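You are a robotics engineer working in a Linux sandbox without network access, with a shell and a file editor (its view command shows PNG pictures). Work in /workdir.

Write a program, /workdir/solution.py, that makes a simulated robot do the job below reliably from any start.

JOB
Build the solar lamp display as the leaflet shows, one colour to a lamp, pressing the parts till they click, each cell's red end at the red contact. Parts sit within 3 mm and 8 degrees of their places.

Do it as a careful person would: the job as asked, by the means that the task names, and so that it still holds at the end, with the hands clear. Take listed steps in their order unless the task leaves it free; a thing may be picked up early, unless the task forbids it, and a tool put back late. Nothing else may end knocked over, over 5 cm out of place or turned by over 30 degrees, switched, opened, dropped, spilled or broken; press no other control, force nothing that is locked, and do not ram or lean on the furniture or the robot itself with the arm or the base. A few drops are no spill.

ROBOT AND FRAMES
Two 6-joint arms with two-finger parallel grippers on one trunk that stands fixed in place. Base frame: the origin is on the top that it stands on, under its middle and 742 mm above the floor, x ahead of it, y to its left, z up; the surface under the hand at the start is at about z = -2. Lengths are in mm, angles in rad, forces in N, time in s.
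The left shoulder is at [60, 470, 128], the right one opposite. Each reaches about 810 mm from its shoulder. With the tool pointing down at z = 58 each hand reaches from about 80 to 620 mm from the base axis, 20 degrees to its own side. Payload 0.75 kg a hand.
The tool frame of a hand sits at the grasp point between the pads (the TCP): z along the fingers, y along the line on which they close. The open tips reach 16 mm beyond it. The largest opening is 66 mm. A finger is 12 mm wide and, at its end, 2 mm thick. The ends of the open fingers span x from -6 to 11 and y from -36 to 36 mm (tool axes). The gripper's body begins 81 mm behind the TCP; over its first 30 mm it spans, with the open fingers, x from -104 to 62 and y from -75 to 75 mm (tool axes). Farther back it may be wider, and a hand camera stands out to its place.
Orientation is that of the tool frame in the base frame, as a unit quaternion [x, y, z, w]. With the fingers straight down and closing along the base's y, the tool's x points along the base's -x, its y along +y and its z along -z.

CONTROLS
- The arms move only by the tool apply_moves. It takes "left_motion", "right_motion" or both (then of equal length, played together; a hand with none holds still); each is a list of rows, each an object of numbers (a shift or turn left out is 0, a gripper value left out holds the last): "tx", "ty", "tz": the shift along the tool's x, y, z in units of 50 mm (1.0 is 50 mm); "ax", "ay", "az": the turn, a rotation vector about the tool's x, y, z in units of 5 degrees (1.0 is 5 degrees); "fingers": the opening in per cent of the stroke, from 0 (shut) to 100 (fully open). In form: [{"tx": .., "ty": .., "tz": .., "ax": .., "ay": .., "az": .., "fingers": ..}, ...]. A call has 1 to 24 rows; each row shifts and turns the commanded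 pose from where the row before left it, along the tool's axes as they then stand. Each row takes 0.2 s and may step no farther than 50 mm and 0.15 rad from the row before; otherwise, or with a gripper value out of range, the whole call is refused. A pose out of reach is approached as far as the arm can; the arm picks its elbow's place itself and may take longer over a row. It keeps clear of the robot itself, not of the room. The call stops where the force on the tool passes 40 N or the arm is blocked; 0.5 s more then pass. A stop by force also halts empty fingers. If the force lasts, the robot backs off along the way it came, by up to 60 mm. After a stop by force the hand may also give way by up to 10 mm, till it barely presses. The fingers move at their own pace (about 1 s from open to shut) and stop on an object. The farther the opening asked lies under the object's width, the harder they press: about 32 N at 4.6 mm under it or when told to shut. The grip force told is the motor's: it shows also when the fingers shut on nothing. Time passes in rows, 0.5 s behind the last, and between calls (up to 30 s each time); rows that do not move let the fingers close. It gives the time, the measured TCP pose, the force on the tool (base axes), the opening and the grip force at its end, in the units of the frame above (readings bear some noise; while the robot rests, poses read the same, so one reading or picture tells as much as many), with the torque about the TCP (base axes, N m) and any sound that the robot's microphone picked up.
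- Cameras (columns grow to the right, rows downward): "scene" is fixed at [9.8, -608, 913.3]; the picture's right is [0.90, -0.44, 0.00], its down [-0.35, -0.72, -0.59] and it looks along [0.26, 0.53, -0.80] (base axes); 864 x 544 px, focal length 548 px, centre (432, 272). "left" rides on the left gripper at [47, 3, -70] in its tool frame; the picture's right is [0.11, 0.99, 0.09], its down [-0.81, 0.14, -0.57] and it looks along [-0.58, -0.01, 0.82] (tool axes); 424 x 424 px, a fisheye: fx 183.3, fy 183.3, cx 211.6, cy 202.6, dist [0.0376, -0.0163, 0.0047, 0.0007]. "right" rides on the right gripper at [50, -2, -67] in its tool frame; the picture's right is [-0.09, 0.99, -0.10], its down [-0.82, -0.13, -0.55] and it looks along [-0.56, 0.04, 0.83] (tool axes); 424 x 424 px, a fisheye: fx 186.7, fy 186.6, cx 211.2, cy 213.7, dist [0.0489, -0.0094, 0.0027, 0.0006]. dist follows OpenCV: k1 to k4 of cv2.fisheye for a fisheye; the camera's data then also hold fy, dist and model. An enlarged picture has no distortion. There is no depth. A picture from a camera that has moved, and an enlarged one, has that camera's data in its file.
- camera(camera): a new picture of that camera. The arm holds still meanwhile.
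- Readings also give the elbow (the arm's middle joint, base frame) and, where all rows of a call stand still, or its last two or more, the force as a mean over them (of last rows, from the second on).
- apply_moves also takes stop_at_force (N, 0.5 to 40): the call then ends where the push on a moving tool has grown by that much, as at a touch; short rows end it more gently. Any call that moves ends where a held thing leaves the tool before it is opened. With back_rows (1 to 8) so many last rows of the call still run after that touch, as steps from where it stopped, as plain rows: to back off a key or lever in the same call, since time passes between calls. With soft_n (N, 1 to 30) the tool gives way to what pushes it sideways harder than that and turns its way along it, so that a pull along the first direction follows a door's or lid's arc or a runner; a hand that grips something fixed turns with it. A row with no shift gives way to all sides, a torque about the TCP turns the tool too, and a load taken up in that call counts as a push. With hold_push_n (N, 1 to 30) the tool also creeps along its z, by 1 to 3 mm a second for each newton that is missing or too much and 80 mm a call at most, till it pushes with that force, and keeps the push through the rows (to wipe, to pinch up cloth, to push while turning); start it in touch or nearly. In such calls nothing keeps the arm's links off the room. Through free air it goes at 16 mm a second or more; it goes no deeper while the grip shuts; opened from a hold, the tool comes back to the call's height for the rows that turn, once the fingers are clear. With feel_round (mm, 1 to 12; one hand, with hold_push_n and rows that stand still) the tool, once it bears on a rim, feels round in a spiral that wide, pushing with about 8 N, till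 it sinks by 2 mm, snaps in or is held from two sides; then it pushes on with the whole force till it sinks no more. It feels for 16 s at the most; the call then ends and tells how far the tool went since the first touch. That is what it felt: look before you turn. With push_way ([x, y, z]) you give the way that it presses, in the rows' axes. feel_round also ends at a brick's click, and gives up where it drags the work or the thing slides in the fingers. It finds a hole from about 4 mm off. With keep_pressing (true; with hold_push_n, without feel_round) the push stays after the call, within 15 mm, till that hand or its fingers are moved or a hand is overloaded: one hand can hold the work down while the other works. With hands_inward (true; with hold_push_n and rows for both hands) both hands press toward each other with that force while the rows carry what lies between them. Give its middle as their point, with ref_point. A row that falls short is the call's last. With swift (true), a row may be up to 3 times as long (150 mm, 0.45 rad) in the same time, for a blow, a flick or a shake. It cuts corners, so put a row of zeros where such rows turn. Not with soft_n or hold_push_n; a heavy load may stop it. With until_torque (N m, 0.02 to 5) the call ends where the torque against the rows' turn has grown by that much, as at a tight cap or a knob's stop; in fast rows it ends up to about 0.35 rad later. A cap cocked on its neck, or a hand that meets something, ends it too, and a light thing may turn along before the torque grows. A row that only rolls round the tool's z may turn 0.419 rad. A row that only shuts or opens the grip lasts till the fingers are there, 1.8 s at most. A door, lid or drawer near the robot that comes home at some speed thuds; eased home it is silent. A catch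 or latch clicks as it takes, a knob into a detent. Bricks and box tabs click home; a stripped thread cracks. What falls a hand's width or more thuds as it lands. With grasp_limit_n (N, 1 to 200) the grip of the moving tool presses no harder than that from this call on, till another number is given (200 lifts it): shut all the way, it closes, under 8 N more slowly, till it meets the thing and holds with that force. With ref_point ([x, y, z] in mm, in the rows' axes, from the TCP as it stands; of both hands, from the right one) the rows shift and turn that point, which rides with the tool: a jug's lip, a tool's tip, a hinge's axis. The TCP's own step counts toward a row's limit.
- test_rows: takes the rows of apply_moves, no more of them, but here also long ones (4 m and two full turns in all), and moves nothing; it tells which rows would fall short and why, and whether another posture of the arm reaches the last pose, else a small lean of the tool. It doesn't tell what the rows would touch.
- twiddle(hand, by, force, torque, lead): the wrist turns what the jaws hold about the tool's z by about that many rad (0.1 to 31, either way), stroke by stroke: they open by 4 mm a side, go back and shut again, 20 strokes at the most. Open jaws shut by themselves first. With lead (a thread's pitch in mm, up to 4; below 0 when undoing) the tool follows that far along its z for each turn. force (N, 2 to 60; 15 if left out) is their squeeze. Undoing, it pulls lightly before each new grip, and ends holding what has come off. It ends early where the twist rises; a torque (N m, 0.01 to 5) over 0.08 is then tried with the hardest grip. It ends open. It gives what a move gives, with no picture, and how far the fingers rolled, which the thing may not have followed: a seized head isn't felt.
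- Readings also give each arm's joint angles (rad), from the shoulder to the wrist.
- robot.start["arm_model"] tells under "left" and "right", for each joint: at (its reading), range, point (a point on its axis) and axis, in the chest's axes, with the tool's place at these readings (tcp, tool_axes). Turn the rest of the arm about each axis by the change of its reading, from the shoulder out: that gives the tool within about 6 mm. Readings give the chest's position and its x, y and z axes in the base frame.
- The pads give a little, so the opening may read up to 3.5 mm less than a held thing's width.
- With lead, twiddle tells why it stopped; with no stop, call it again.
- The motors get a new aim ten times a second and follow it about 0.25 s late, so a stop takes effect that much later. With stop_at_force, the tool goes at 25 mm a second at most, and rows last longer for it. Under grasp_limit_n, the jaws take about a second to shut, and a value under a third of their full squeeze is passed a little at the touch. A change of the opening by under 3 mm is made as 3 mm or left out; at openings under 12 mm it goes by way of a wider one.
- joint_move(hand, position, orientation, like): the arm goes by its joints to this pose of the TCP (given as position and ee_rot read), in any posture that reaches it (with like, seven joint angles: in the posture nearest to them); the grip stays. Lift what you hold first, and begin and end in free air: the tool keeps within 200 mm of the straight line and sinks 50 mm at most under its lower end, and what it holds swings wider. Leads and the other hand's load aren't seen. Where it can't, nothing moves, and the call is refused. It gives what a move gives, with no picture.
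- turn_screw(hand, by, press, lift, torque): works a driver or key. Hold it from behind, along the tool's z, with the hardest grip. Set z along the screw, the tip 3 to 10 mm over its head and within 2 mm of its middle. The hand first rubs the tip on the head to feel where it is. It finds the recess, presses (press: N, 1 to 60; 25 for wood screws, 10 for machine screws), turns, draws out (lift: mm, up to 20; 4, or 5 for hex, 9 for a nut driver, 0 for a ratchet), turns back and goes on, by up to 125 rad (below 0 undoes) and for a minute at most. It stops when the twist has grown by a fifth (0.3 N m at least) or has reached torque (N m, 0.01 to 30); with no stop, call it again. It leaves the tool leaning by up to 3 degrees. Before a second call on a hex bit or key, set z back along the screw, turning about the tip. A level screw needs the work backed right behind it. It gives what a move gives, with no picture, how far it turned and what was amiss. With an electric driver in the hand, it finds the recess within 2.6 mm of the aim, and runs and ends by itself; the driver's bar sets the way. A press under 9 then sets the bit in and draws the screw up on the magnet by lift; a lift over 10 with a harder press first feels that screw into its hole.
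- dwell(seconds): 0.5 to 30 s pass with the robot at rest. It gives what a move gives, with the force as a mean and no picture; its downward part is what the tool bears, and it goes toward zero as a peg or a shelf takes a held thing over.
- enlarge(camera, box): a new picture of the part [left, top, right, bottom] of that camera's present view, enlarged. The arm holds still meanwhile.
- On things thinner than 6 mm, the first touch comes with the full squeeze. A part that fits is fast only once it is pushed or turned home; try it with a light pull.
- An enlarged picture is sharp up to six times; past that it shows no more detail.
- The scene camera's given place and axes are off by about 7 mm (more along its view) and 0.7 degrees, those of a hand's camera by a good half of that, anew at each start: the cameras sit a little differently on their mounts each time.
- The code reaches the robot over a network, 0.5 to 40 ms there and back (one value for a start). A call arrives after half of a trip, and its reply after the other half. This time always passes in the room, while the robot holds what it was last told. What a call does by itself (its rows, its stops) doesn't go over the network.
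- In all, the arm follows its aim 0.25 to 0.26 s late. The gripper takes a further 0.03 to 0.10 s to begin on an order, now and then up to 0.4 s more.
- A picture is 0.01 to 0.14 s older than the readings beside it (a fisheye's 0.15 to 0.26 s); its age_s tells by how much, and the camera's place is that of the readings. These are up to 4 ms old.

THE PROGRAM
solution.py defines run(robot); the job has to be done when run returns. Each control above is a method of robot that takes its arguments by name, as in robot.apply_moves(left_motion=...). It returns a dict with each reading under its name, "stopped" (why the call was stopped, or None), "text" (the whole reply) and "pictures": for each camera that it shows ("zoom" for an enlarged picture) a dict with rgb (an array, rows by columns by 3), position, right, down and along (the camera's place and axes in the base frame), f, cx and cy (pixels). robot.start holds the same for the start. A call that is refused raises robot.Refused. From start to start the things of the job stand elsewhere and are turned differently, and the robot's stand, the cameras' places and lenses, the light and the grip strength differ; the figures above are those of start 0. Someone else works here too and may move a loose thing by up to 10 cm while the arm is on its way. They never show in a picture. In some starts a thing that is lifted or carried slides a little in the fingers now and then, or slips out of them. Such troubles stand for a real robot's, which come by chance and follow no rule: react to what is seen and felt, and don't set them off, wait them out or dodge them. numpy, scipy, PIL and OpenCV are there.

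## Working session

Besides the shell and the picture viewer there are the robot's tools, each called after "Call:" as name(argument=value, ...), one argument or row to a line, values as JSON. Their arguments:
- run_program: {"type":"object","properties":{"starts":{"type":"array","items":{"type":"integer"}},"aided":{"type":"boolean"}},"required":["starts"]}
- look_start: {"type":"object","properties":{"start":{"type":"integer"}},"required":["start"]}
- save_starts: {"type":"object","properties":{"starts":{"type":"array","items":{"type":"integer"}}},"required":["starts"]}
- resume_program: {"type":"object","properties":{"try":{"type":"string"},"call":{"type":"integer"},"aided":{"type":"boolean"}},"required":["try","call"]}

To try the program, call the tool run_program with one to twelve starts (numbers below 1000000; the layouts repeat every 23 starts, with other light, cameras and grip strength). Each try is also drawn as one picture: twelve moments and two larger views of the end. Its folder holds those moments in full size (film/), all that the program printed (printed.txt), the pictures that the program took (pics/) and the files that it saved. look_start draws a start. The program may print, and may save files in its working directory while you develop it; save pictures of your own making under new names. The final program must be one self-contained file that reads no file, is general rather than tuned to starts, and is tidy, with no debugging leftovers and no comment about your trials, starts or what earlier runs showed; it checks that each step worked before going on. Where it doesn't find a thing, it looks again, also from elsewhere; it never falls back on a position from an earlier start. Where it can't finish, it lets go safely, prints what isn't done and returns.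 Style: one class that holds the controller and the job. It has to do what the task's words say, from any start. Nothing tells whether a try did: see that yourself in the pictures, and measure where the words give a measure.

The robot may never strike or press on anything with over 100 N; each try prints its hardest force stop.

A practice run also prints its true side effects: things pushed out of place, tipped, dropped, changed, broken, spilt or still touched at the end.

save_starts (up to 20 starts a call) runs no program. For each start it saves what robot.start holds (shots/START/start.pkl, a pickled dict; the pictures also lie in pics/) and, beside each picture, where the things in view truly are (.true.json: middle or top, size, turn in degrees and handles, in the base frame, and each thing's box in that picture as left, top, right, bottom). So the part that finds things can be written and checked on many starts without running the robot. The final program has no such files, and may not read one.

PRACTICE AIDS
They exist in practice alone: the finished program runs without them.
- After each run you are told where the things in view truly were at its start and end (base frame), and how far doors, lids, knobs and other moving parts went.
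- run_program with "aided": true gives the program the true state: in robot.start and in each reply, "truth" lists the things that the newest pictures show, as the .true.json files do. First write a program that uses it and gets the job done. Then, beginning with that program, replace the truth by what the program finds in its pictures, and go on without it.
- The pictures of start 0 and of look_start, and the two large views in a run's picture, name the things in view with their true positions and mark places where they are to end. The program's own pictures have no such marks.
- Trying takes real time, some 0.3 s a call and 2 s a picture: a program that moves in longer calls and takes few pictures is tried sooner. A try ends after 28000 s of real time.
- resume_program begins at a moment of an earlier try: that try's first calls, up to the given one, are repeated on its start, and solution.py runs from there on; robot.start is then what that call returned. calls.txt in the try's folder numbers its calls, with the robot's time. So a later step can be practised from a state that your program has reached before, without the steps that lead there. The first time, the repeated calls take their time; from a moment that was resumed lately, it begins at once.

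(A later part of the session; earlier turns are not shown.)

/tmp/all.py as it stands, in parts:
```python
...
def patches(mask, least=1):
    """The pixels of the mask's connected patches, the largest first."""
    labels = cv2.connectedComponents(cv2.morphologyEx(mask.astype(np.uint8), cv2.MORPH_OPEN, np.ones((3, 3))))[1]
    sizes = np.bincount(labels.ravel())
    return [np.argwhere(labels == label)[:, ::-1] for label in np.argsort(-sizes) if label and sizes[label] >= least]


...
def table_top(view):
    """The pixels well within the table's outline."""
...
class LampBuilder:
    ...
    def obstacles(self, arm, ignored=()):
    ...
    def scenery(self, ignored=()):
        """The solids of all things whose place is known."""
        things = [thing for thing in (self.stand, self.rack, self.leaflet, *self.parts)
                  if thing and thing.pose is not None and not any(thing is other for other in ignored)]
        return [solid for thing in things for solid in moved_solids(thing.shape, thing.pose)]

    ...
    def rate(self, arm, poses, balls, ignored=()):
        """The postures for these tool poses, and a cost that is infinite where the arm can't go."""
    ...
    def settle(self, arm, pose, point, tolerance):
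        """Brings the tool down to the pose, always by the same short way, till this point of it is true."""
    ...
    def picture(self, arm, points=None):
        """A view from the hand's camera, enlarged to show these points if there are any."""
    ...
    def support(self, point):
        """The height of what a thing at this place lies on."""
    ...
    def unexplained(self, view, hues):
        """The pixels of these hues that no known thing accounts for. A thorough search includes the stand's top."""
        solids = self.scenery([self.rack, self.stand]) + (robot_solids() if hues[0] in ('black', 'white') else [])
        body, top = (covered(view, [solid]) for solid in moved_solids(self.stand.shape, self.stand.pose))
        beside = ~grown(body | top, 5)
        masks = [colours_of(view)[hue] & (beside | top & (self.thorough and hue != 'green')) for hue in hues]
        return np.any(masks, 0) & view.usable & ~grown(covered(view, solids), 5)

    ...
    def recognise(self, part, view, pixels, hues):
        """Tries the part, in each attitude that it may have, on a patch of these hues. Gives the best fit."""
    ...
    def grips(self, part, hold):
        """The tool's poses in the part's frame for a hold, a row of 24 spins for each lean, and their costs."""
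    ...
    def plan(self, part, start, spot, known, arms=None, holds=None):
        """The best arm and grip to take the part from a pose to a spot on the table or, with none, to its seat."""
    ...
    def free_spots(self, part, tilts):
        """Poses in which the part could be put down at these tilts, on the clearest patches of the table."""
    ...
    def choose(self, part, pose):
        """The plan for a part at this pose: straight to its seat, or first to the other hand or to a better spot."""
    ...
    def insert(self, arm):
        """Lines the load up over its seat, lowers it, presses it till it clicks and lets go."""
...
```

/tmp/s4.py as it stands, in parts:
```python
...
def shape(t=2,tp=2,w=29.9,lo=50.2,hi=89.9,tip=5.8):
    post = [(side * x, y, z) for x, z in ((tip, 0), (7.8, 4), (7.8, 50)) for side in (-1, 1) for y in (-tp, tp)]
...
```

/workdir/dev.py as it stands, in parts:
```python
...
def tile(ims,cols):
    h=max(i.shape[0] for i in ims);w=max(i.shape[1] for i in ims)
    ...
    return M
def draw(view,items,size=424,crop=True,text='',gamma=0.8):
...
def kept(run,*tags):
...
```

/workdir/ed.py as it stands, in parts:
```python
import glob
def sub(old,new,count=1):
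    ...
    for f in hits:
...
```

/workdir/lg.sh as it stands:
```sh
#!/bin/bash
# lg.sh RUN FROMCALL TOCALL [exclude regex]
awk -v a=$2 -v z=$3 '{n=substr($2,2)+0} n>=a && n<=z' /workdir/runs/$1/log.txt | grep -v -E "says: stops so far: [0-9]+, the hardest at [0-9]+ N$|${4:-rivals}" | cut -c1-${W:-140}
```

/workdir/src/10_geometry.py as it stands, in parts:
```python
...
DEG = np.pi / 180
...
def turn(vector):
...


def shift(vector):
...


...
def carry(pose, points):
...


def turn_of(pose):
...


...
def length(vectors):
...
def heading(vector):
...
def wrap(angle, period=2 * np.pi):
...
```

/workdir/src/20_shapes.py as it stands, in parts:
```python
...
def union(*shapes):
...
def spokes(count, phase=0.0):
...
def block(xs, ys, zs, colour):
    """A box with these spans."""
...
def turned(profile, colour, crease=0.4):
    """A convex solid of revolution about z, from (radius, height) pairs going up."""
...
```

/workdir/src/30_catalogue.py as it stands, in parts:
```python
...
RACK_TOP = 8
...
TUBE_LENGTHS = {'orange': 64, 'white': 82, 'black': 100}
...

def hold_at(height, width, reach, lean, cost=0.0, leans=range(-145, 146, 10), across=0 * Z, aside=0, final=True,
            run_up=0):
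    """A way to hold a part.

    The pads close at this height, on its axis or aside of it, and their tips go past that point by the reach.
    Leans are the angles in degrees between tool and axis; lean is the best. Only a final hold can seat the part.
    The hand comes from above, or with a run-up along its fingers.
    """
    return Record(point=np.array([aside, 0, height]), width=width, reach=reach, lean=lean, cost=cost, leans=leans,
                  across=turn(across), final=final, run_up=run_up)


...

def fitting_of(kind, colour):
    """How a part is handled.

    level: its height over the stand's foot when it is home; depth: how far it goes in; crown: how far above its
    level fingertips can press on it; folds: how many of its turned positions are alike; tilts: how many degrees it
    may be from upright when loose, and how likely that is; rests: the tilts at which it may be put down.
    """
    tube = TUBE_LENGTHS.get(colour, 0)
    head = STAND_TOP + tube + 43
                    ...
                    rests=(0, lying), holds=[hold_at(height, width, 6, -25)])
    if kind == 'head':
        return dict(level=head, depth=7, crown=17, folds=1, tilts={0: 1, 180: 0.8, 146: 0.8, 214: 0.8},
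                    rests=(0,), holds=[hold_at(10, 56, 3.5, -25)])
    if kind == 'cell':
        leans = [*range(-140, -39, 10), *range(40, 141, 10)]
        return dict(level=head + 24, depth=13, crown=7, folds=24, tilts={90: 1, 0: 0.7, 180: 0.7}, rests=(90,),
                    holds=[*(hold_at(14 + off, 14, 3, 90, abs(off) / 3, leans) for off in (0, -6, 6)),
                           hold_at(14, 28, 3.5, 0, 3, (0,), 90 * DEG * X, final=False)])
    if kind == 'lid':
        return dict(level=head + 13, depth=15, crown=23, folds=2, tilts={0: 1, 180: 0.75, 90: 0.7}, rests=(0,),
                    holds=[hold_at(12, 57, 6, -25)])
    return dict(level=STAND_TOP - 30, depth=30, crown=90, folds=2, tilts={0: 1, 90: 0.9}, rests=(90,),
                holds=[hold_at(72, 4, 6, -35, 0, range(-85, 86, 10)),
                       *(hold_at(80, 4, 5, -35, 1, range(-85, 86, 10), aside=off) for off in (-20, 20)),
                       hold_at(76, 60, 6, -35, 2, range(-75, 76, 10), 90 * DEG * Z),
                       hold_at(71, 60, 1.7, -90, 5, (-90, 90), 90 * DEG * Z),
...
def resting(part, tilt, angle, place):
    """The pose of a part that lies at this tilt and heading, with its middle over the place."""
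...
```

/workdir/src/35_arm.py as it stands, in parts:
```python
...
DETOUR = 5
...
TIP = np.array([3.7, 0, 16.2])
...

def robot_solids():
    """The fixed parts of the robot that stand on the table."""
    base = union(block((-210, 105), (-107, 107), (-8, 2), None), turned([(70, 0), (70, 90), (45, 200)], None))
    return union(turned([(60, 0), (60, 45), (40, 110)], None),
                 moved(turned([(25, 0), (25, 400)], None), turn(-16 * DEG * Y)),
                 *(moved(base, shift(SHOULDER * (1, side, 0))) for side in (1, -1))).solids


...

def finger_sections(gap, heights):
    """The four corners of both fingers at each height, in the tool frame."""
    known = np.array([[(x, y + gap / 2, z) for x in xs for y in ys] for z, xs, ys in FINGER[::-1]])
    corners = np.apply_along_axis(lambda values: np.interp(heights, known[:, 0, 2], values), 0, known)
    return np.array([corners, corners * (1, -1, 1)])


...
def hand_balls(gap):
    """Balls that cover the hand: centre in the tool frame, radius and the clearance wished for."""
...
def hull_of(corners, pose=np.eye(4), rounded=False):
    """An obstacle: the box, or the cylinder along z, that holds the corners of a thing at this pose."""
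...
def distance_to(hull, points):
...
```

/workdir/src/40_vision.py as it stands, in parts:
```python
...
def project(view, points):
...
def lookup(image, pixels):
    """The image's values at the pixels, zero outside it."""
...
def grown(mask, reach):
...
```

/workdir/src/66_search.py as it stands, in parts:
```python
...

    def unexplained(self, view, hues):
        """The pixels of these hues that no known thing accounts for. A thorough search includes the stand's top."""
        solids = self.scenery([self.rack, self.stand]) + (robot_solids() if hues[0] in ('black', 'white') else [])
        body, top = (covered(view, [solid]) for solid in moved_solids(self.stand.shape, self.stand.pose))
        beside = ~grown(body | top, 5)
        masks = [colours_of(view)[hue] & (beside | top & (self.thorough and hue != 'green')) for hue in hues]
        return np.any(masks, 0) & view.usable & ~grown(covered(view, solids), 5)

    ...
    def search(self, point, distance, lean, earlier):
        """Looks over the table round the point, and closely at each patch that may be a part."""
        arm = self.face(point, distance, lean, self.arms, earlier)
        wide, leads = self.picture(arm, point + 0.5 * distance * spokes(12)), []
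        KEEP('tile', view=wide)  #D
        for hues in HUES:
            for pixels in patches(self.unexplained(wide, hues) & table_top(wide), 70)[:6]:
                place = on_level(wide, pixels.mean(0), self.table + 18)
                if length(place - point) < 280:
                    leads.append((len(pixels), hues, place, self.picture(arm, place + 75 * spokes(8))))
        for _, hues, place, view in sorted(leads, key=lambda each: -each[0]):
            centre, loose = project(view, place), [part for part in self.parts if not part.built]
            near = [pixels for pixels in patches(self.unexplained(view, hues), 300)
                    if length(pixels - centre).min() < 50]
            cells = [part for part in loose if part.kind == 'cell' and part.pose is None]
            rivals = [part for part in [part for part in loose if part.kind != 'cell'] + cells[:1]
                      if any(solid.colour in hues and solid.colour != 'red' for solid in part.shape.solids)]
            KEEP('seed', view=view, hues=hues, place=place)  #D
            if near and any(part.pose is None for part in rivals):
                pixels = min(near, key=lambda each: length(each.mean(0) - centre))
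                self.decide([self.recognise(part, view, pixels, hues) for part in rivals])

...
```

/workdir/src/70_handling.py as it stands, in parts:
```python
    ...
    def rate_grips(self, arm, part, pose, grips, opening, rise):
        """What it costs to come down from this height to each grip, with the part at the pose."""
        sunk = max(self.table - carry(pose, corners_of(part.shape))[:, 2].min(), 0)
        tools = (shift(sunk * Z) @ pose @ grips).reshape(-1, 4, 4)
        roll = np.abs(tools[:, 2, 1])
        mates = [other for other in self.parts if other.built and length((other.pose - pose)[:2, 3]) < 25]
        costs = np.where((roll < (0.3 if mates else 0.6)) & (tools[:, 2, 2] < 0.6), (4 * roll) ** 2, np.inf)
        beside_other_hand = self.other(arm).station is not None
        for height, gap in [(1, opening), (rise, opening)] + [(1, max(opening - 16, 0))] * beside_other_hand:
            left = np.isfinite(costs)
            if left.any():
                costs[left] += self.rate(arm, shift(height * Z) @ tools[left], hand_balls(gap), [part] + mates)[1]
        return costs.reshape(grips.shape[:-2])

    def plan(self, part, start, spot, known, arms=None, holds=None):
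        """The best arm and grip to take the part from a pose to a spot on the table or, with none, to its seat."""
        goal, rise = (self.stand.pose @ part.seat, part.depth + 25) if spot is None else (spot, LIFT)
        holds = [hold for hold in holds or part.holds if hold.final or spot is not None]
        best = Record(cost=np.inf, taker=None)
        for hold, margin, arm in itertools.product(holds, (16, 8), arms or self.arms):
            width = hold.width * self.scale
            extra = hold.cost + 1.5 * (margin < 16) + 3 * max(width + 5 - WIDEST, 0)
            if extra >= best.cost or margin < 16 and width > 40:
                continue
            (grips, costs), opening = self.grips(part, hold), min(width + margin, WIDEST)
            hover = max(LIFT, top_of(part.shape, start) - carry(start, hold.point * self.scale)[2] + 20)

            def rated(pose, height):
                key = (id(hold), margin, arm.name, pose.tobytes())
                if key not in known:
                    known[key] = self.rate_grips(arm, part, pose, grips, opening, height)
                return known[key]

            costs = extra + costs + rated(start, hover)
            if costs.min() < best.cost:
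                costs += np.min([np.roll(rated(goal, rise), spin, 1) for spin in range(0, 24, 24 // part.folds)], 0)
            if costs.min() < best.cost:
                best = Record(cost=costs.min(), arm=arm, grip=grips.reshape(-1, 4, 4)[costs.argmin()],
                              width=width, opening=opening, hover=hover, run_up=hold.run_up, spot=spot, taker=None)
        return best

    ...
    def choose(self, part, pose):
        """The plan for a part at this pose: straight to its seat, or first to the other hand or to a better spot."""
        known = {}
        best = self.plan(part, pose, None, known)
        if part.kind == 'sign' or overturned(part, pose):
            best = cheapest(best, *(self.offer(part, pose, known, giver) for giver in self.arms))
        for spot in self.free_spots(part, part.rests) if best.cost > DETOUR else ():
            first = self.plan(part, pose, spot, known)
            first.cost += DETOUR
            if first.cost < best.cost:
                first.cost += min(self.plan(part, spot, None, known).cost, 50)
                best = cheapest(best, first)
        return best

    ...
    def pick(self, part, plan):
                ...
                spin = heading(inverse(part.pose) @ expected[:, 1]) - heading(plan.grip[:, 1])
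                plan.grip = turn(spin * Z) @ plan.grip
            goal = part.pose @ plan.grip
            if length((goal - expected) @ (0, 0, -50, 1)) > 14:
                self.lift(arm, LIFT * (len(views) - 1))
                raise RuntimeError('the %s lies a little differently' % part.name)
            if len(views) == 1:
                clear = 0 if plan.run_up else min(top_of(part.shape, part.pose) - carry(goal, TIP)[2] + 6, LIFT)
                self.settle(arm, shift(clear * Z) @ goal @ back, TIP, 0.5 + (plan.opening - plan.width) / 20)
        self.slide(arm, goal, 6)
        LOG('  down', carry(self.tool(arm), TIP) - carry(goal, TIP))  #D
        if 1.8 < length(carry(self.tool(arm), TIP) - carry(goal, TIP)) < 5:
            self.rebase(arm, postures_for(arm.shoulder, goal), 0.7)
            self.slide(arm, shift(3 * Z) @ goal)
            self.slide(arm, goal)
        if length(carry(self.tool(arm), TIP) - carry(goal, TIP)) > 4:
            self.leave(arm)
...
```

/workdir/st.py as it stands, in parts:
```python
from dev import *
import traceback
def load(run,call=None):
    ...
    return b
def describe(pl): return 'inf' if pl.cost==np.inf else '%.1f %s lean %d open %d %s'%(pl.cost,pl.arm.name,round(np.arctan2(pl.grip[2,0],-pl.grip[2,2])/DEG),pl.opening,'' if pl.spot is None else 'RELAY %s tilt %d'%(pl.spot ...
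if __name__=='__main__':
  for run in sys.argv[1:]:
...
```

```bash
cd /workdir && export OPENBLAS_NUM_THREADS=1; grep -h -E " leaflet" runs/049*/log.txt | cut -c1-90; awk '{n=substr($2,2)+0} n>135' runs/049_start38/log.txt | cut -c1-170 | tail -12; cat > /tmp/r1.py <<'E'
exec(open('/workdir/st.py').read().split("if __name__")[0].replace('from dev import *',"exec(open('/workdir/dev.py').read())"))
out=[]
for run in ('049_start14','049_start17'):
    b=load(run); k=kept(run,'rack')[-1]
    items=[(b.rack.shape,b.rack.pose)]+[(p.shape,p.pose) for p in b.parts if p.pose is not None and length((p.pose-b.rack.pose)[:2,3])<150]
    out.append(draw(k.view,items,640,text=run))
cv2.imwrite('/workdir/v/r1.png',tile(out,2))
E
python /tmp/r1.py
```

```text
 136.9 #69 leaflet0 0.69 [607.8 -95.6  -7.2] [-0.1 -0.  -6.6]
 136.9 #70 leaflet 0.7 [607.5 -95.9  -7. ] [-0.1 -0.1 -6.7]
 145.9 #72 leaflet0 0.71 [ 528.5 -191.1   17.1] [0.  0.  1.4]
 145.9 #73 leaflet 0.77 [ 526.2 -191.3   19.1] [-0.3  0.2  1. ]
 159.9 #79 leaflet0 0.59 [ 529.  -201.5   19.2] [ 0.  -0.3  1.1]
 159.9 #80 leaflet 0.74 [ 527.2 -202.8   21. ] [ 0.1 -0.1  1.3]
 127.0 #69 leaflet0 0.67 [615.1  32.4 -28.9] [0.1 0.1 4.4]
 127.0 #70 leaflet 0.7 [613.5  32.9 -26.8] [ 0.4 -0.1  4.5]
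 140.7 #75 leaflet0 0.46 [624.1 146.3 -23.6] [-0.  -0.  -7.5]
 140.7 #76 leaflet 0.69 [623.5 146.1 -20.9] [-0.3  0.2 -7.9]
 129.4 #72 leaflet0 0.59 [ 613.4 -165.6  -13. ] [-0.  -0.4  4. ]
 129.4 #73 leaflet 0.68 [ 613.7 -164.3  -10.5] [ 0.1 -0.7  3.6]
 133.5 #69 leaflet0 0.57 [ 606.6 -159.3  -39.4] [-0.  -0.2 17.8]
 133.5 #70 leaflet 0.62 [ 607.7 -158.8  -39.9] [ 0.1 -0.8 17.8]
 135.5 #71 leaflet0 0.68 [568.7 150.2  10.4] [-0.  -0.   4.5]
 135.5 #72 leaflet 0.65 [566.  150.5  12.1] [0.2 0.2 4.8]
 149.8 #76 leaflet0 0.62 [542.9 -89.6   3. ] [ 0.1 -0.4  7.3]
 149.8 #77 leaflet 0.72 [550.8 -94.8  -4.5] [ 0.6 -0.9  7.4]
 239.9 #140   rivals [('black lens', 0.47), ('orange lens', 0.42), ('white lens', 0.39)] [ 378.5 -223.6   24.8]
 247.9 #143   rivals [('black lens', 1.0), ('white lens', 0.68), ('orange lens', 0.48)] [ 378.5 -223.6   24.8]
 247.9 #143   rivals [('orange lid', 0.85), ('orange lens', 0.17), ('orange head', 0.14)] [ 378.3 -351.2    7.3]
 313.0 #178   rivals [('black tube', 0.05), ('black lid', 0.03), ('black head', 0.03)] [206.4 507.6   5.9]
 348.3 #194   rivals [('black spike', 0.05), ('black lid', 0.04), ('black tube', 0.04)] [180.2 536.2   6.8]
 348.3 #194   rivals [('black tube', 0.24), ('black lid', 0.2), ('black spike', 0.18)] [205.2 377.5   4. ]
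 348.3 #194   rivals [('black tube', 0.18), ('black spike', 0.14), ('black lens', 0.09)] [321.9 540.3   4.8]
 368.6 #201   rivals [('black tube', 0.14), ('black spike', 0.06), ('black lid', 0.06)] [168.7 529.5   3.9]
 368.6 #201   rivals [('black tube', 0.14), ('black spike', 0.11), ('black lid', 0.06)] [ 79.6 571.7   4.1]
 394.5 #212   rivals [('black tube', 0.18), ('black spike', 0.12), ('black lid', 0.03)] [164.3 450.3   4.3]
 462.6 #240 STATE surveyed
 462.6 #240 real 474 cpu 97
```

View /workdir/v/r1.png

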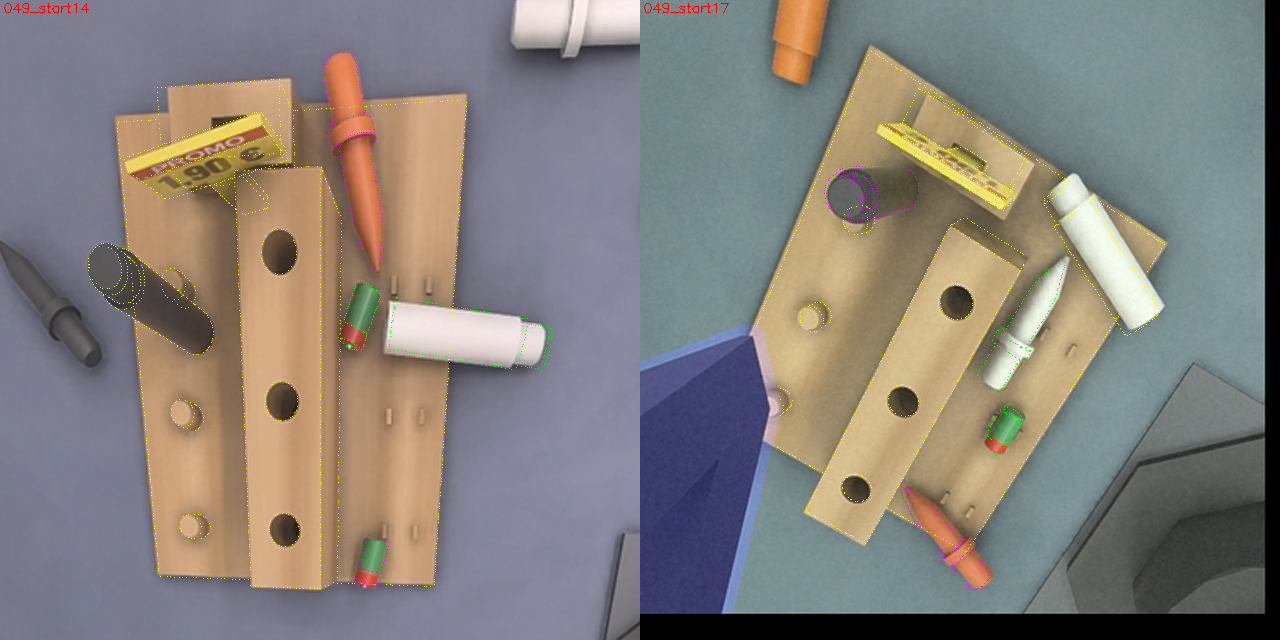

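```bash
cd /workdir && export OPENBLAS_NUM_THREADS=1 && cat > mc.py <<'E'
# mc.py [n] : random cylinders lying close to the rack's block or the stand; which can be taken?
from st import *
import dev
from multiprocessing import Pool
RUNS=sorted(d.split('/')[-1] for d in glob.glob('/workdir/runs/049_*'))
def case(i):
    R=np.random.default_rng(i); b=load(RUNS[i%len(RUNS)])
    names=['orange spike','white spike','black spike','orange tube','white tube','orange cell','white cell','black cell']
    p=[p for p in b.parts if p.name==names[R.integers(8)]][0] if False else None
    n=names[R.integers(8)]; p=[p for p in b.parts if p.name==n][0]
    for q in b.parts:
        if q is p: break
        q.built=True; q.pose=b.stand.pose@q.seat
    walls=[hull_of(b.rack.shape.solids[1].corners,b.rack.pose),hull_of(b.stand.shape.solids[0].corners,b.stand.pose)]
    hulls=[h for h in b.obstacles(None,[p])[1:] if not abs(h.half[2]-RACK_TOP*b.scale/2)<.01]
    pts=p.shape.points[::7]
    while True:
        pl=np.array([R.uniform(150,620),R.uniform(0,620),0]); pl[2]=b.support(pl)
        pose=resting(p,p.rests[0],R.uniform(0,6.3),pl)@turn(R.uniform(0,6.3)*Z); P=carry(pose,pts)
        d=[distance_to(h,P).min() for h in walls]
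        if 1<min(d)<15 and min(distance_to(h,P).min() for h in hulls)>1 and max(b.support(x) for x in P[::40])<=pl[2]: break
    p.pose=pose; ang=wrap(heading(pose[:,2])-heading([b.rack,b.stand][np.argmin(d)].pose[:,1-np.argmin(d)]),np.pi)/DEG
    return b,p,'%d %s %s %s gap %.1f ang %d at %s'%(i,RUNS[i%len(RUNS)][9:],p.name,['rack','stand'][np.argmin(d)],min(d),ang,pl[:2].round())
def one(i):
    b,p,s=case(i); t=time.time(); pl=b.choose(p,p.pose); return pl.cost,s+' -> '+describe(pl),time.time()-t
if __name__=='__main__':
    I=range(int(sys.argv[1])) if len(sys.argv)==2 else [int(x) for x in sys.argv[1:]]
    with Pool(2) as P: out=P.map(one,I,1)
    for c,s,t in out:
        if c>(30 if len(sys.argv)==2 else -1): print(s,'%.1fs'%t)
    c=np.array([o[0] for o in out]); print('inf',np.isinf(c).sum(),'>30',(c>30).sum(),'>12',(c>12).sum(),'of',len(c),'tmax',max(o[2] for o in out)); print(*[i for i,x in zip(I,c) if x>30])
E
time python mc.py 300
```

```text
18 17 black cell rack gap 1.1 ang -21 at [269. 417.] -> inf 0.4s
39 39 black cell stand gap 11.7 ang 83 at [299. 129.] -> inf 0.6s
44 35 orange cell rack gap 3.6 ang -12 at [363. 178.] -> inf 0.6s
50 17 white cell rack gap 3.3 ang 63 at [326. 540.] -> inf 0.5s
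53 36 white cell rack gap 3.0 ang 36 at [436. 260.] -> inf 0.5s
63 39 orange tube rack gap 6.1 ang 71 at [337. 354.] -> inf 0.7s
82 17 orange cell stand gap 4.6 ang 27 at [187.  65.] -> inf 0.5s
95 39 orange tube rack gap 10.5 ang 15 at [331. 300.] -> inf 0.5s
104 11 orange cell stand gap 8.7 ang 37 at [345.  66.] -> inf 0.6s
111 39 orange tube stand gap 4.0 ang -9 at [356.  31.] -> inf 0.8s
134 38 white cell rack gap 13.8 ang 36 at [312. 374.] -> inf 0.4s
160 11 orange spike rack gap 8.2 ang -10 at [411. 277.] -> inf 0.5s
168 11 orange tube stand gap 2.4 ang 87 at [313.  58.] -> inf 0.6s
173 36 white cell stand gap 11.2 ang 85 at [388. 174.] -> inf 0.5s
189 36 orange tube rack gap 6.7 ang 69 at [397. 421.] -> inf 0.6s
238 38 orange cell stand gap 6.5 ang 54 at [315. 347.] -> inf 0.4s
240 11 black cell stand gap 10.1 ang 7 at [380.  13.] -> inf 0.5s
253 36 white tube rack gap 3.5 ang 7 at [429. 331.] -> inf 0.6s
258 17 white tube stand gap 4.6 ang 83 at [413.  49.] -> inf 0.6s
264 11 orange spike stand gap 6.9 ang 9 at [379.  11.] -> inf 0.5s
268 35 orange cell rack gap 1.9 ang 13 at [411. 204.] -> inf 0.5s
inf 21 >30 21 >12 60 of 300 tmax 9.70267391204834
18 39 44 50 53 63 82 95 104 111 134 160 168 173 189 238 240 253 258 264 268
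real	5m34.440s
user	10m10.639s
sys	0m8.824s
```

```bash
cd /workdir && export OPENBLAS_NUM_THREADS=1 && python - <<'E'
from ed import *
sub('''final=True,
            run_up=0):''','''final=True,
            run_up=0, margins=(16, 8)):''')
sub('''    The hand comes from above, or with a run-up along its fingers.
''','''    The hand comes from above, or with a run-up along its fingers, opened by one of the margins beyond the width.
''')
sub("final=final, run_up=run_up)","final=final, run_up=run_up, margins=margins)")
sub('''def fitting_of(kind, colour):''','''def scant_holds(kind, colour):
    """Holds that just do to lift a slim part away from something that it lies close to."""
    tube = TUBE_LENGTHS.get(colour, 0)
    girths = {'spike': [(26, 15), (42, 15), (62, 16), (75, 16)], 'cell': [(4, 14), (14, 14), (23, 14)],
              'tube': [(height, 22) for height in range(5, tube - 16, 14)] + [(tube - 5, 18)]}.get(kind, [])
    holds = [hold_at(height, width, 2, 90 if kind == 'cell' else -75, 4, across=spin * DEG * Z, final=False,
                     margins=(5.5,)) for height, width in girths for spin in (0, 7.5)]
    if kind == 'cell':
        for side, skew, aside in itertools.product((90, -90), (0, -20, 20), (0, -3.5, 3.5)):
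            across = turn_of(turn(side * DEG * X) @ turn(skew * DEG * Z))
            holds.append(hold_at(14, 29.6 if skew else 28, 2.5, 0, 4 + abs(skew) / 10 + abs(aside) / 2, (0, 7.5),
                                 across, aside, final=False, margins=(6.5,)))
    return holds


def fitting_of(kind, colour):''')
sub('''                           hold_at(14, 28, 3.5, 0, 3, (0,), 90 * DEG * X, final=False)])''','''                           *(hold_at(14, 28, 3.5, 0, 3, (0,), side * DEG * X, final=False) for side in (90, -90))])''')
sub('''        holds = [hold for hold in holds or part.holds if hold.final or spot is not None]
        best = Record(cost=np.inf, taker=None)
        for hold, margin, arm in itertools.product(holds, (16, 8), arms or self.arms):
''','''        holds = [(hold, margin) for hold in holds or part.holds for margin in hold.margins
                 if hold.final or spot is not None]
        best = Record(cost=np.inf, taker=None)
        for (hold, margin), arm in itertools.product(holds, arms or self.arms):
''')
sub('''        for spot in self.free_spots(part, part.rests) if best.cost > DETOUR else ():
            first = self.plan(part, pose, spot, known)
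''','''        holds = part.holds + scant_holds(part.kind, part.colour)
        for spot in self.free_spots(part, part.rests) if best.cost > DETOUR else ():
            first = self.plan(part, pose, spot, known, holds=holds if best.cost > 4 * DETOUR else None)
''')
E
sed -i "s/def describe(pl): return 'inf' if pl.cost==np.inf else '%.1f %s lean %d open %d %s'/def describe(pl): return 'inf' if pl.cost==np.inf else '%.1f %s lean %d open %d %s'/" st.py
time python mc.py 18 39 44 50 53 63 82 95 104 111 134 160 168 173 189 238 240 253 258 264 268; python st.py 049_start14 049_start17 | grep -E "spike|tube|cell"
```

```text
18 17 black cell rack gap 1.1 ang -21 at [269. 417.] -> 17.7 left lean -82 open 35 RELAY [226.35 -40.     4.34] tilt 90 0.8s
39 39 black cell stand gap 11.7 ang 83 at [299. 129.] -> 9.9 left lean 0 open 42 RELAY [148.53 -53.38   0.08] tilt 90 2.2s
44 35 orange cell rack gap 3.6 ang -12 at [363. 178.] -> 17.9 left lean -95 open 19 RELAY [366.35   0.     5.61] tilt 90 0.9s
50 17 white cell rack gap 3.3 ang 63 at [326. 540.] -> 13.0 left lean 7 open 33 RELAY [226.35 -40.     4.34] tilt 90 1.0s
53 36 white cell rack gap 3.0 ang 36 at [436. 260.] -> 14.5 left lean 0 open 32 RELAY [166.84   0.     1.14] tilt 90 0.7s
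63 39 orange tube rack gap 6.1 ang 71 at [337. 354.] -> 13.4 left lean -85 open 26 RELAY [ 89.74 120.     3.86] tilt 90 0.9s
82 17 orange cell stand gap 4.6 ang 27 at [187.  65.] -> 11.9 left lean 7 open 33 RELAY [226.35 -40.     4.34] tilt 90 2.0s
95 39 orange tube rack gap 10.5 ang 15 at [331. 300.] -> 16.7 left lean -105 open 26 RELAY [ 89.74 120.     3.86] tilt 90 1.0s
104 11 orange cell stand gap 8.7 ang 37 at [345.  66.] -> 18.2 left lean 90 open 35 RELAY [148.12  -6.86  -1.64] tilt 90 1.0s
111 39 orange tube stand gap 4.0 ang -9 at [356.  31.] -> 13.8 left lean -75 open 22 RELAY [ 89.74 120.     3.86] tilt 90 1.4s
134 38 white cell rack gap 13.8 ang 36 at [312. 374.] -> inf 1.4s
160 11 orange spike rack gap 8.2 ang -10 at [411. 277.] -> 13.4 left lean -75 open 21 RELAY [ 81.11 200.    -3.64] tilt 83 0.7s
168 11 orange tube stand gap 2.4 ang 87 at [313.  58.] -> 16.4 left lean -85 open 23 RELAY [ 88.65 200.     2.28] tilt 90 1.0s
173 36 white cell stand gap 11.2 ang 85 at [388. 174.] -> 15.4 left lean 97 open 34 RELAY [166.84   0.     1.14] tilt 90 1.1s
189 36 orange tube rack gap 6.7 ang 69 at [397. 421.] -> 12.3 left lean -65 open 22 RELAY [149.91 220.     4.91] tilt 90 0.9s
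238 38 orange cell stand gap 6.5 ang 54 at [315. 347.] -> inf 1.5s
240 11 black cell stand gap 10.1 ang 7 at [380.  13.] -> 16.2 left lean 7 open 33 RELAY [146.29   0.    -1.64] tilt 90 1.2s
253 36 white tube rack gap 3.5 ang 7 at [429. 331.] -> 17.7 left lean -85 open 26 RELAY [141.45 240.     4.91] tilt 90 1.3s
258 17 white tube stand gap 4.6 ang 83 at [413.  49.] -> 18.5 left lean -75 open 23 RELAY [ 220.02 -120.      8.24] tilt 90 1.3s
264 11 orange spike stand gap 6.9 ang 9 at [379.  11.] -> 17.0 right lean -65 open 21 RELAY [153.68 219.44  -3.64] tilt 83 1.3s
268 35 orange cell rack gap 1.9 ang 13 at [411. 204.] -> inf 1.2s
inf 3 >30 3 >12 19 of 21 tmax 2.1659510135650635
134 238 268
orange spike 1.1 left lean -65 open 33  0.1s
white spike 0.0 left lean -55 open 33  0.1s
black spike 6.1 left lean -75 open 33  2.3s
orange tube 9.2 left lean -95 open 39  4.0s
white tube 0.4 left lean -55 open 39  0.1s
black tube 0.0 left lean -45 open 39  0.1s
orange cell 12.5 left lean 0 open 46 RELAY [235.12 100.    -0.02] tilt 90 5.1s
white cell 18.0 left lean 90 open 38 RELAY [204.88 100.    -0.02] tilt 90 0.8s
black cell 1.2 left lean 90 open 31  0.1s
orange spike 4.3 left lean -65 open 31  0.2s
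white spike 17.3 left lean -95 open 20 RELAY [ 221.28 -120.      2.34] tilt 83 0.9s
black spike 0.2 left lean -65 open 31  0.1s
orange tube 3.6 left lean -75 open 37  0.2s
white tube 3.4 left lean -75 open 37  0.3s
black tube 0.0 left lean -45 open 37  0.1s
orange cell 0.0 left lean 90 open 29  0.0s
white cell 4.3 left lean 90 open 21  0.1s
black cell 5.7 left lean 100 open 29 RELAY [326.35 220.     4.34] tilt 90 4.7s
real	0m14.710s
user	0m24.962s
sys	0m0.472s
```

```bash
cd /workdir && export OPENBLAS_NUM_THREADS=1 && python - <<'E'
from ed import *
sub('''def finger_sections(gap''','''def way_out(tools):
    """The steepest ways that lie square to the tools' closing lines, each rising by 1 mm."""
    ways = Z - tools[..., 2:3, 1] * tools[..., :3, 1]
    return ways / np.maximum(ways[..., 2:], 0.5)


def finger_sections(gap''')
sub('''        return costs.reshape(grips.shape[:-2])
''','''        rolled = np.isfinite(costs) & (roll > 0.3)
        if rolled.any():
            tools[:, :3, 3] += 20 * way_out(tools)
            costs[rolled] += 0.1 * self.rate(arm, tools[rolled], hand_balls(opening), [part])[1]
        return costs.reshape(grips.shape[:-2])
''')
sub("self.settle(arm, shift(clear * Z) @ goal @ back, TIP,","self.settle(arm, shift(clear * way_out(goal)) @ goal @ back, TIP,")
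E
python mc.py 18 39 44 50 53 63 82 95 104 111 134 160 168 173 189 238 240 253 258 264 268 | tail -2; python st.py 049_start14 049_start17 | grep -E "white spike|white cell"
cat > /tmp/r2.py <<'E'
import sys; sys.path.insert(0,'/workdir')
from st import *
b=load('049_start38'); print([p.name for p in b.parts if p.pose is None]); out=[]
P=np.array([195,534,5.])
for k in kept('049_start38','tile','seed'):
    v=k.view; u=project(v,P)
    if 10<u.min() and u.max()<414 and (k.tag=='tile' or k.hues[0]=='black'):
        im=(255*(v.rgb[...,::-1]/255)**.7).astype(np.uint8); m=b.unexplained(v,('black','dark'))
        if k.tag=='tile': m&=table_top(v)
        im[m&grown(~m,1)]=(255,0,255); cv2.circle(im,tuple(u.astype(int)),3,(0,255,0)); cv2.putText(im,'%s %d'%(k.tag,k.call),(3,14),0,.5,(0,0,255)); out.append(im)
print(len(out)); cv2.imwrite('/workdir/v/r2.png',tile(out[:9],3))
E
python /tmp/r2.py
```

```text
inf 3 >30 3 >12 19 of 21 tmax 2.4211649894714355
134 238 268
white spike 0.0 left lean -55 open 33  0.1s
white cell 18.0 left lean 90 open 38 RELAY [204.88 100.    -0.02] tilt 90 0.9s
white spike 17.3 left lean -95 open 20 RELAY [ 221.28 -120.      2.34] tilt 83 0.8s
white cell 4.3 left lean 90 open 21  0.1s
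['black spike']
11
```

View /workdir/v/r2.png

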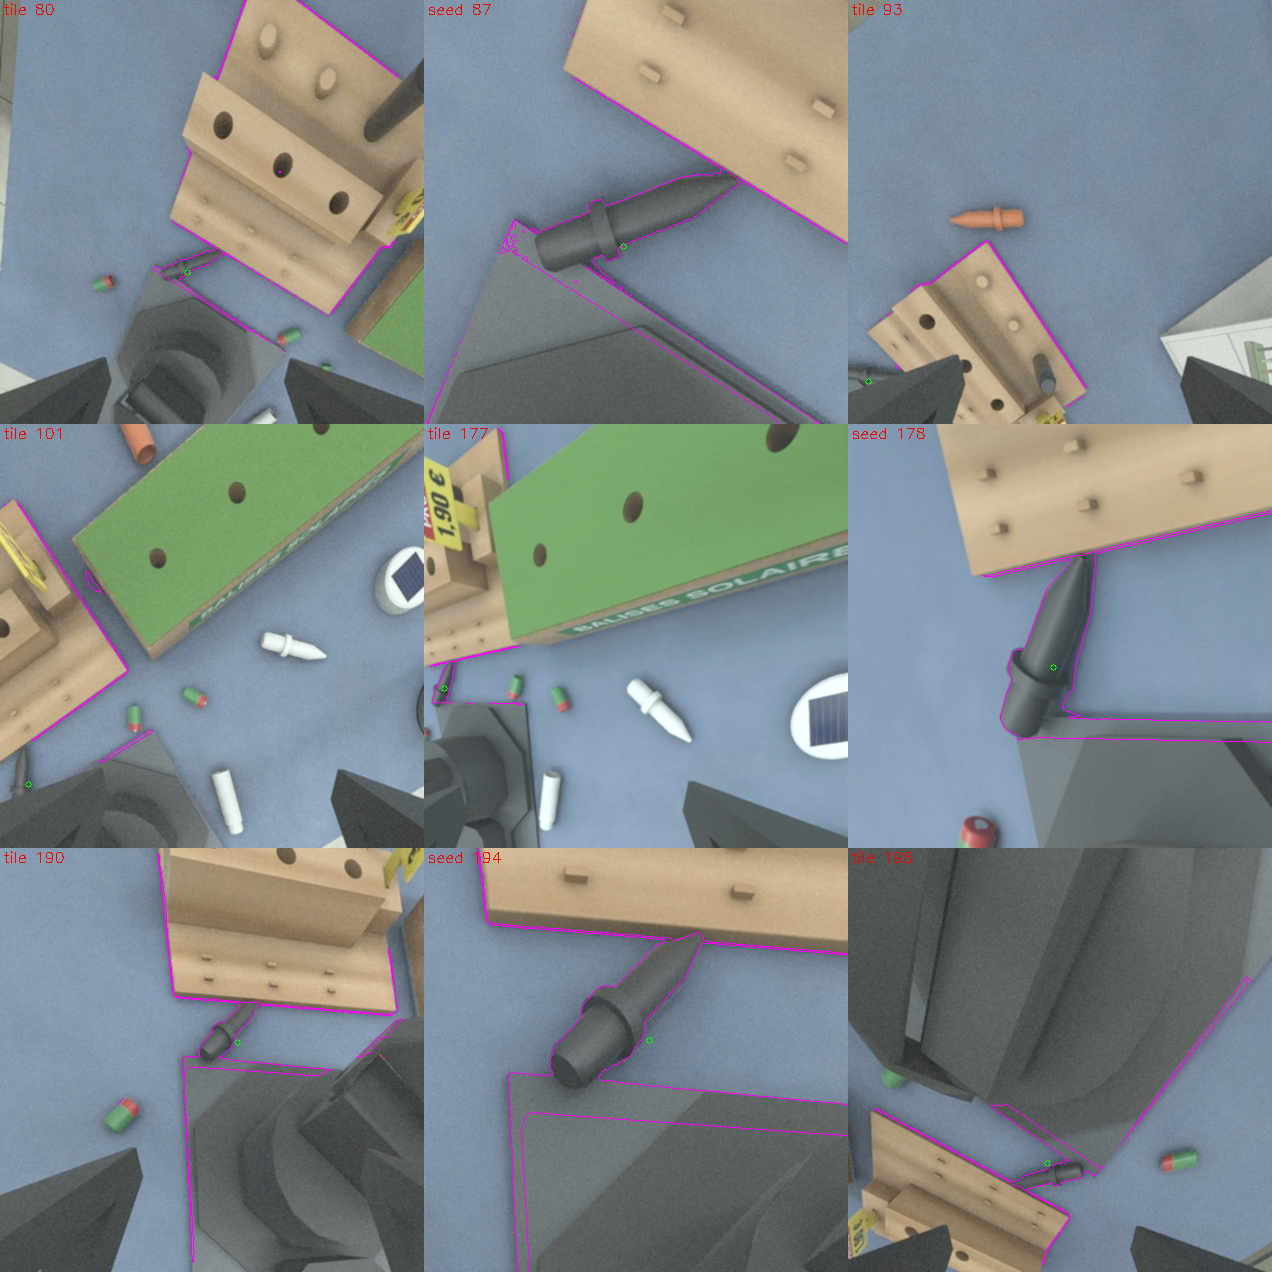

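```bash
cd /workdir && export OPENBLAS_NUM_THREADS=1 && cat > /tmp/r3.py <<'E'
import sys; sys.path.insert(0,'/workdir')
from st import *
out=[]
for run in sorted(d.split('/')[-1] for d in glob.glob('/workdir/runs/049_*')):
    b=load(run); T=kept(run,'tile')
    for side in (1,-1):
        P=np.array([150,470*side,0.])
        k=max(T,key=lambda k: lookup(k.view.usable,project(k.view,P+np.outer(np.linspace(-125,125,21),Y))).sum()-length((k.view.pose[:3,3]-P-80*X)[:2])/300)
        v=k.view; o=np.array([210,470*side+140,2.])
        A,B=np.meshgrid(np.arange(560)*.5,np.arange(200)*.5); p=project(v,o-A[...,None]*Y-B[...,None]*X).astype(np.float32)
        im=cv2.remap((255*(v.rgb[...,::-1]/255)**.6).astype(np.uint8),p[...,0],p[...,1],cv2.INTER_LINEAR)
        im[90,::4]=(0,255,255); im[70,::4]=(0,0,255); im[::4,66]=im[::4,494]=(0,255,255); im[::4,46]=im[::4,514]=(0,0,255)
        cv2.putText(im,'%s %d table %.0f'%(run,side,b.table),(3,14),0,.5,(0,0,255)); out.append(cv2.resize(im,None,fx=.75,fy=.75,interpolation=cv2.INTER_AREA))
cv2.imwrite('/workdir/v/r3.png',tile(out,3))
E
python /tmp/r3.py
```

```text
(no output)
```

View /workdir/v/r3.png

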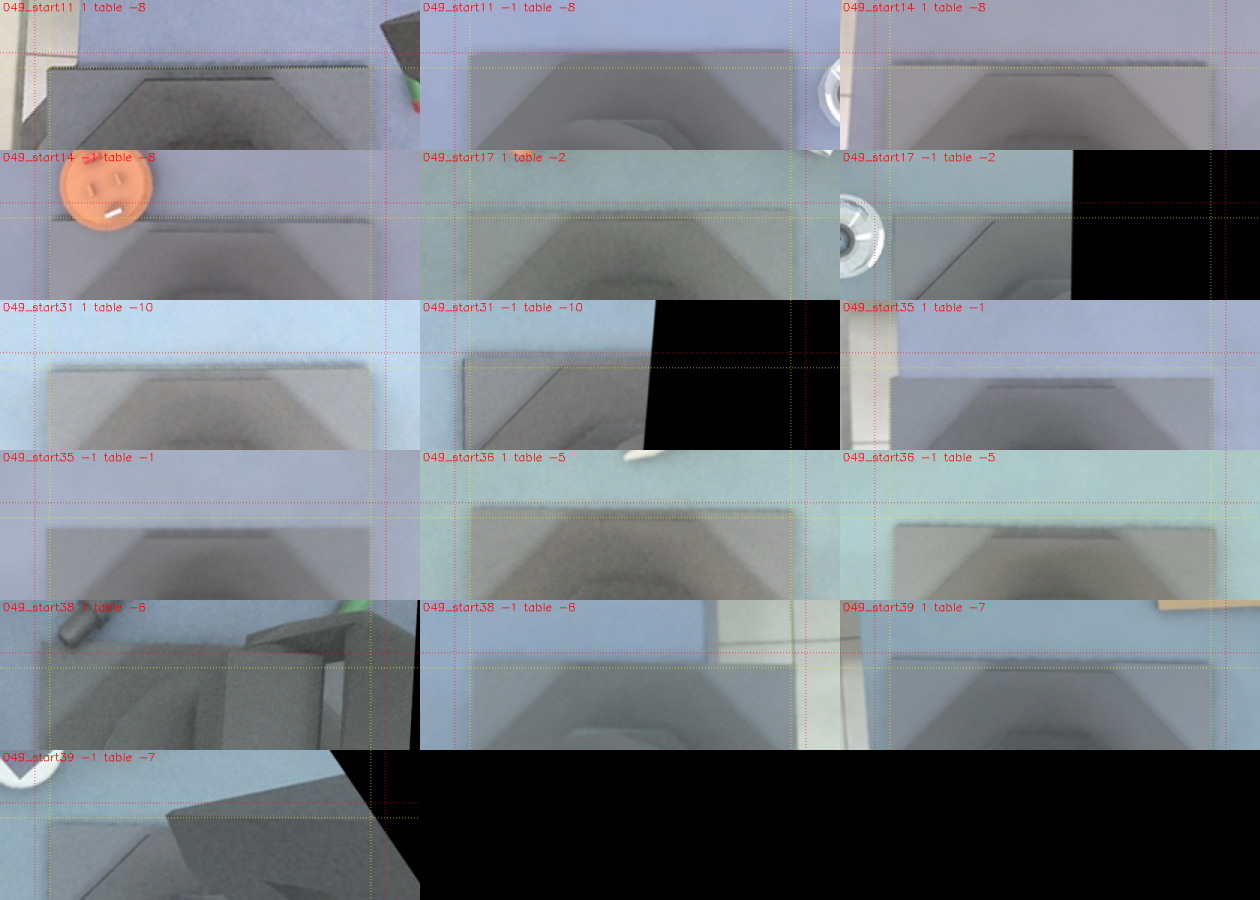

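```bash
cd /workdir && export OPENBLAS_NUM_THREADS=1 && python - <<'E'
from ed import *
sub('''def robot_solids():
    """The fixed parts of the robot that stand on the table."""
    base = union(block((-210, 105), (-107, 107), (-8, 2), None), turned([(70, 0), (70, 90), (45, 200)], None))
    return union(turned([(60, 0), (60, 45), (40, 110)], None),
''','''def robot_solids(margin):
    """The fixed parts of the robot that stand on the table, with a margin round their feet."""
    base = union(block((-210, 105 + margin), (-107 - margin, 107 + margin), (-8, 2), None),
                 turned([(70, 0), (70, 90), (45, 200)], None))
    return union(turned([(60 + margin, 0), (60 + margin, 45), (40, 110)], None),
''')
sub('''    def unexplained(self, view, hues):''','''    def unexplained(self, view, hues, margin=0):''')
sub('''        solids = self.scenery([self.rack, self.stand]) + (robot_solids() if hues[0] in ('black', 'white') else [])
''','''        solids = self.scenery([self.rack, self.stand])
        if hues[0] in ('black', 'white'):
            solids += robot_solids(margin)
''')
sub('''        """Looks over the table round the point, and closely at each patch that may be a part."""
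''','''        """Looks over the table round the point, and closely at each patch that may be a part.

        Every other look leaves out a margin round the robot's dark feet, which a part next to them may merge with.
        """
''')
sub('''        wide, leads = self.picture(arm, point + 0.5 * distance * spokes(12)), []
''','''        wide, leads, margin = self.picture(arm, point + 0.5 * distance * spokes(12)), [], 15 * (len(earlier) % 2)
''')
sub("patches(self.unexplained(wide, hues) & table_top(wide), 70)","patches(self.unexplained(wide, hues, margin) & table_top(wide), 70)")
sub("patches(self.unexplained(view, hues), 300)","patches(self.unexplained(view, hues, margin), 300)")
E
cat > /tmp/r4.py <<'E'
import sys; sys.path.insert(0,'/workdir')
from st import *
b=load('049_start38'); P=np.array([195,534,5.]); part=[p for p in b.parts if p.name=='black spike'][0]; tube=[p for p in b.parts if p.name=='black tube'][0]
for k in kept('049_start38','seed'):
    v=k.view; u=project(v,P)
    if 10<u.min() and u.max()<414 and k.hues[0]=='black':
      for m in (0,15):
       for b.thorough in (False,True):
        c=project(v,k.place); near=[p for p in patches(b.unexplained(v,k.hues,m),300)]
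        if near:
            px=min(near,key=lambda e:length(e.mean(0)-u)); f=b.recognise(part,v,px,k.hues); g=b.recognise(tube,v,px,k.hues); print(k.call,m,b.thorough,round(f.merit,2),round(f.score,2),f.pivot,round(g.merit,2))
E
python /tmp/r4.py; W=170 ./lg.sh 048_start15 298 306;  W=170 ./lg.sh 048_start15 482 500; W=170 ./lg.sh 048_start17 827 842;  W=170 ./lg.sh 048_start14 690 723
```

```text
87 0 False 0.03 0.15 [189.79 512.92  15.1 ] 0.03
87 0 True 0.02 0.14 [191.77 508.3   12.12] 0.03
87 15 False 0.58 0.61 [206.1  534.69   3.39] 0.11
87 15 True 0.58 0.61 [206.1  534.69   3.39] 0.11
178 0 False 0.02 0.17 [186.07 491.5    6.41] 0.04
178 0 True 0.02 0.17 [186.07 491.5    6.41] 0.05
178 15 False 0.03 0.18 [227.62 482.09   4.41] 0.02
178 15 True 0.03 0.18 [227.62 482.09   4.41] 0.09
194 0 False 0.03 0.11 [196.27 556.26  11.43] 0.04
194 0 True 0.05 0.13 [180.18 536.17   6.84] 0.04
194 15 False 0.54 0.56 [208.84 538.58   5.35] 0.14
194 15 True 0.54 0.56 [208.84 538.58   5.35] 0.14
201 0 False 0.06 0.12 [197.54 545.93   4.15] 0.06
201 0 True 0.06 0.11 [171.34 532.99   6.35] 0.14
201 15 False 0.57 0.59 [209.87 538.71   4.63] 0.16
201 15 True 0.57 0.59 [209.87 538.71   4.63] 0.16
212 0 False 0.31 0.38 [200.69 532.02   7.14] 0.37
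212 0 True 0.31 0.38 [200.69 532.02   7.14] 0.36
212 15 False 0.31 0.38 [200.69 532.02   7.14] 0.37
212 15 True 0.31 0.38 [200.69 532.02   7.14] 0.36
 444.6 #298   after 0.81 [-0.1 -0.1 -0. ] [ 0.3 -0.6  0. ]
 444.6 #298   TRUE orange tube [-0.2 -0.9  0.6] -59 0
 444.6 #298 STATE orange tube
 444.6 #298 white tube cost 9.1 left lean -85 open 30 
 458.3 #303   flipped 0.49 0.83
 458.3 #303   see 0.9 0.83 [ 47.7 327.6   7.3] [-0.6 -0.3 -1.4] [-0.  -0.5  0.3]
 459.4 #304    says: left hand out of reach, approached as far as the arm can: row 2 (row 2: the arm would meet the robot's body; short by 4.0 mm and 0.0 rad)
 459.4 #304 STOPPED left None
 460.1 #305    says: left hand out of reach, approached as far as the arm can: row 1 (row 1: the arm would meet the robot's body; short by 19.0 mm and 0.035 rad)
 460.1 #305 STOPPED left None
 460.1 #305 TROUBLE the left hand met something
 460.1 #305 white tube cost 15.1 left lean -105 open 30 RELAY [156.3 201.    5.7]
 685.8 #482   after 0.67 [-0.1  0.   0.3] [ 0.2  0.3 -0. ]
 685.8 #482   TRUE white lens [ 0.6 -0.3  1. ] -121 0
 685.8 #482 STATE white lens
 685.8 #482 black lens cost 4.5 left lean -55 open 66 
 692.7 #486   see 0.75 0.48 [ 374.7 -222.6   22. ] [-2.1  1.  -2.9] [-0.3  0.2  0.5]
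 704.4 #495   see 0.63 0.6 [ 374.5 -221.6   22.2] [-0.3  1.3  0.2] [ 0.6  0.3 -0.1]
 705.9 #496   down [-0.7  0.4 -3.9]
 711.0 #500 TROUBLE the fingers did not get round the black lens
 711.0 #500 black lens cost 4.8 left lean -65 open 66 
1243.4 #827   after 0.72 [ 0.2 -0.5  0.1] [-0.2 -0.3  0.2]
1243.4 #827 STATE white cell
1243.4 #827 black cell cost 3.8 left lean 80 open 22 
1256.0 #832   see 0.67 0.56 [246.4 448.2  13.7] [1.7 0.5 2.2] [-0.  -0.2  0.2]
1260.0 #836   see 0.65 0.56 [246.4 448.4  13.7] [-0.   0.1 -0.1] [ 0.1  0.  -0. ]
1261.5 #837   down [ 0.8  1.3 -0.2]
1262.5 #838   gap 20.5 13.7 24.5 [ 0.8  1.3 -0.4]
1266.9 #841 TROUBLE the black cell is not in the fingers
 983.5 #690 white cell cost 1.5 left lean 100 open 31 
 991.6 #694   see 0.7 0.66 [199.3 120.5   0.2] [-1.3  1.2  0.5] [-0.1  0.3  0.5]
 995.6 #698   see 0.68 0.64 [199.4 120.6   0.6] [0.1 0.1 0.4] [ 0.  -0.1  0. ]
 997.2 #699   down [0.4 0.3 0.2]
 998.1 #700   gap 13.7 15.1 33.1 [ 0.3  0.2 -0.3]
1006.1 #704   held 0.69 [ 0.4  0.1 -0.5] [-0.   0.3 -0.1]
1006.1 #706   seat 0.64 0.74 490 [0.7 1.  2.3] [ 0.1  0.2 -0. ] [-0.   0.1  0.7]
1010.7 #710   held 0.66 [-0.2  0.   0.3] [-0.  -0.3  0.1]
1010.7 #712   seat 0.65 0.68 410 [0.8 1.1 2.9] [-0.1  0.   0. ] [-0.1  0.  -0.3]
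1010.7 #712   hover [-0.9  0.2  7.8]
1012.9 #713   press 0 False [5.7, -13.7, 5.4] [-0.4  0.5  0.5]
1014.0 #714   press 0 False [4.8, -12.4, 7.6] [-0.3  0.4  6.5]
1015.1 #715   press 6 False [1.0, -1.5, 10.7] [-0.2 -0.1  2.8]
1016.0 #716   press 12 True [-2.2, 6.1, 9.1] [-0.8 -0.2  0.6]
1017.7 #718    MOVED white lens [268.0, -42.0, 168.0] [268.0, -40.0, 168.0] 1
1017.7 #718    MOVED white head [268.0, -42.0, 207.0] [268.0, -39.0, 207.0] 1
1018.8 #719    MOVED white lens [268.0, -40.0, 168.0] [268.0, -42.0, 168.0] 0
1018.8 #719    MOVED white head [268.0, -39.0, 207.0] [268.0, -42.0, 207.0] 0
1022.5 #723   after 0.72 [-0.3 -0.   2. ] [0.  0.4 1.4]
1022.5 #723   TRUE white cell [-0.4  0.3  2.8] 1 6
1022.5 #723 STATE white cell
1022.5 #723 black cell cost inf
1022.5 #723 TROUBLE the black cell cannot be taken as it seems to lie
```

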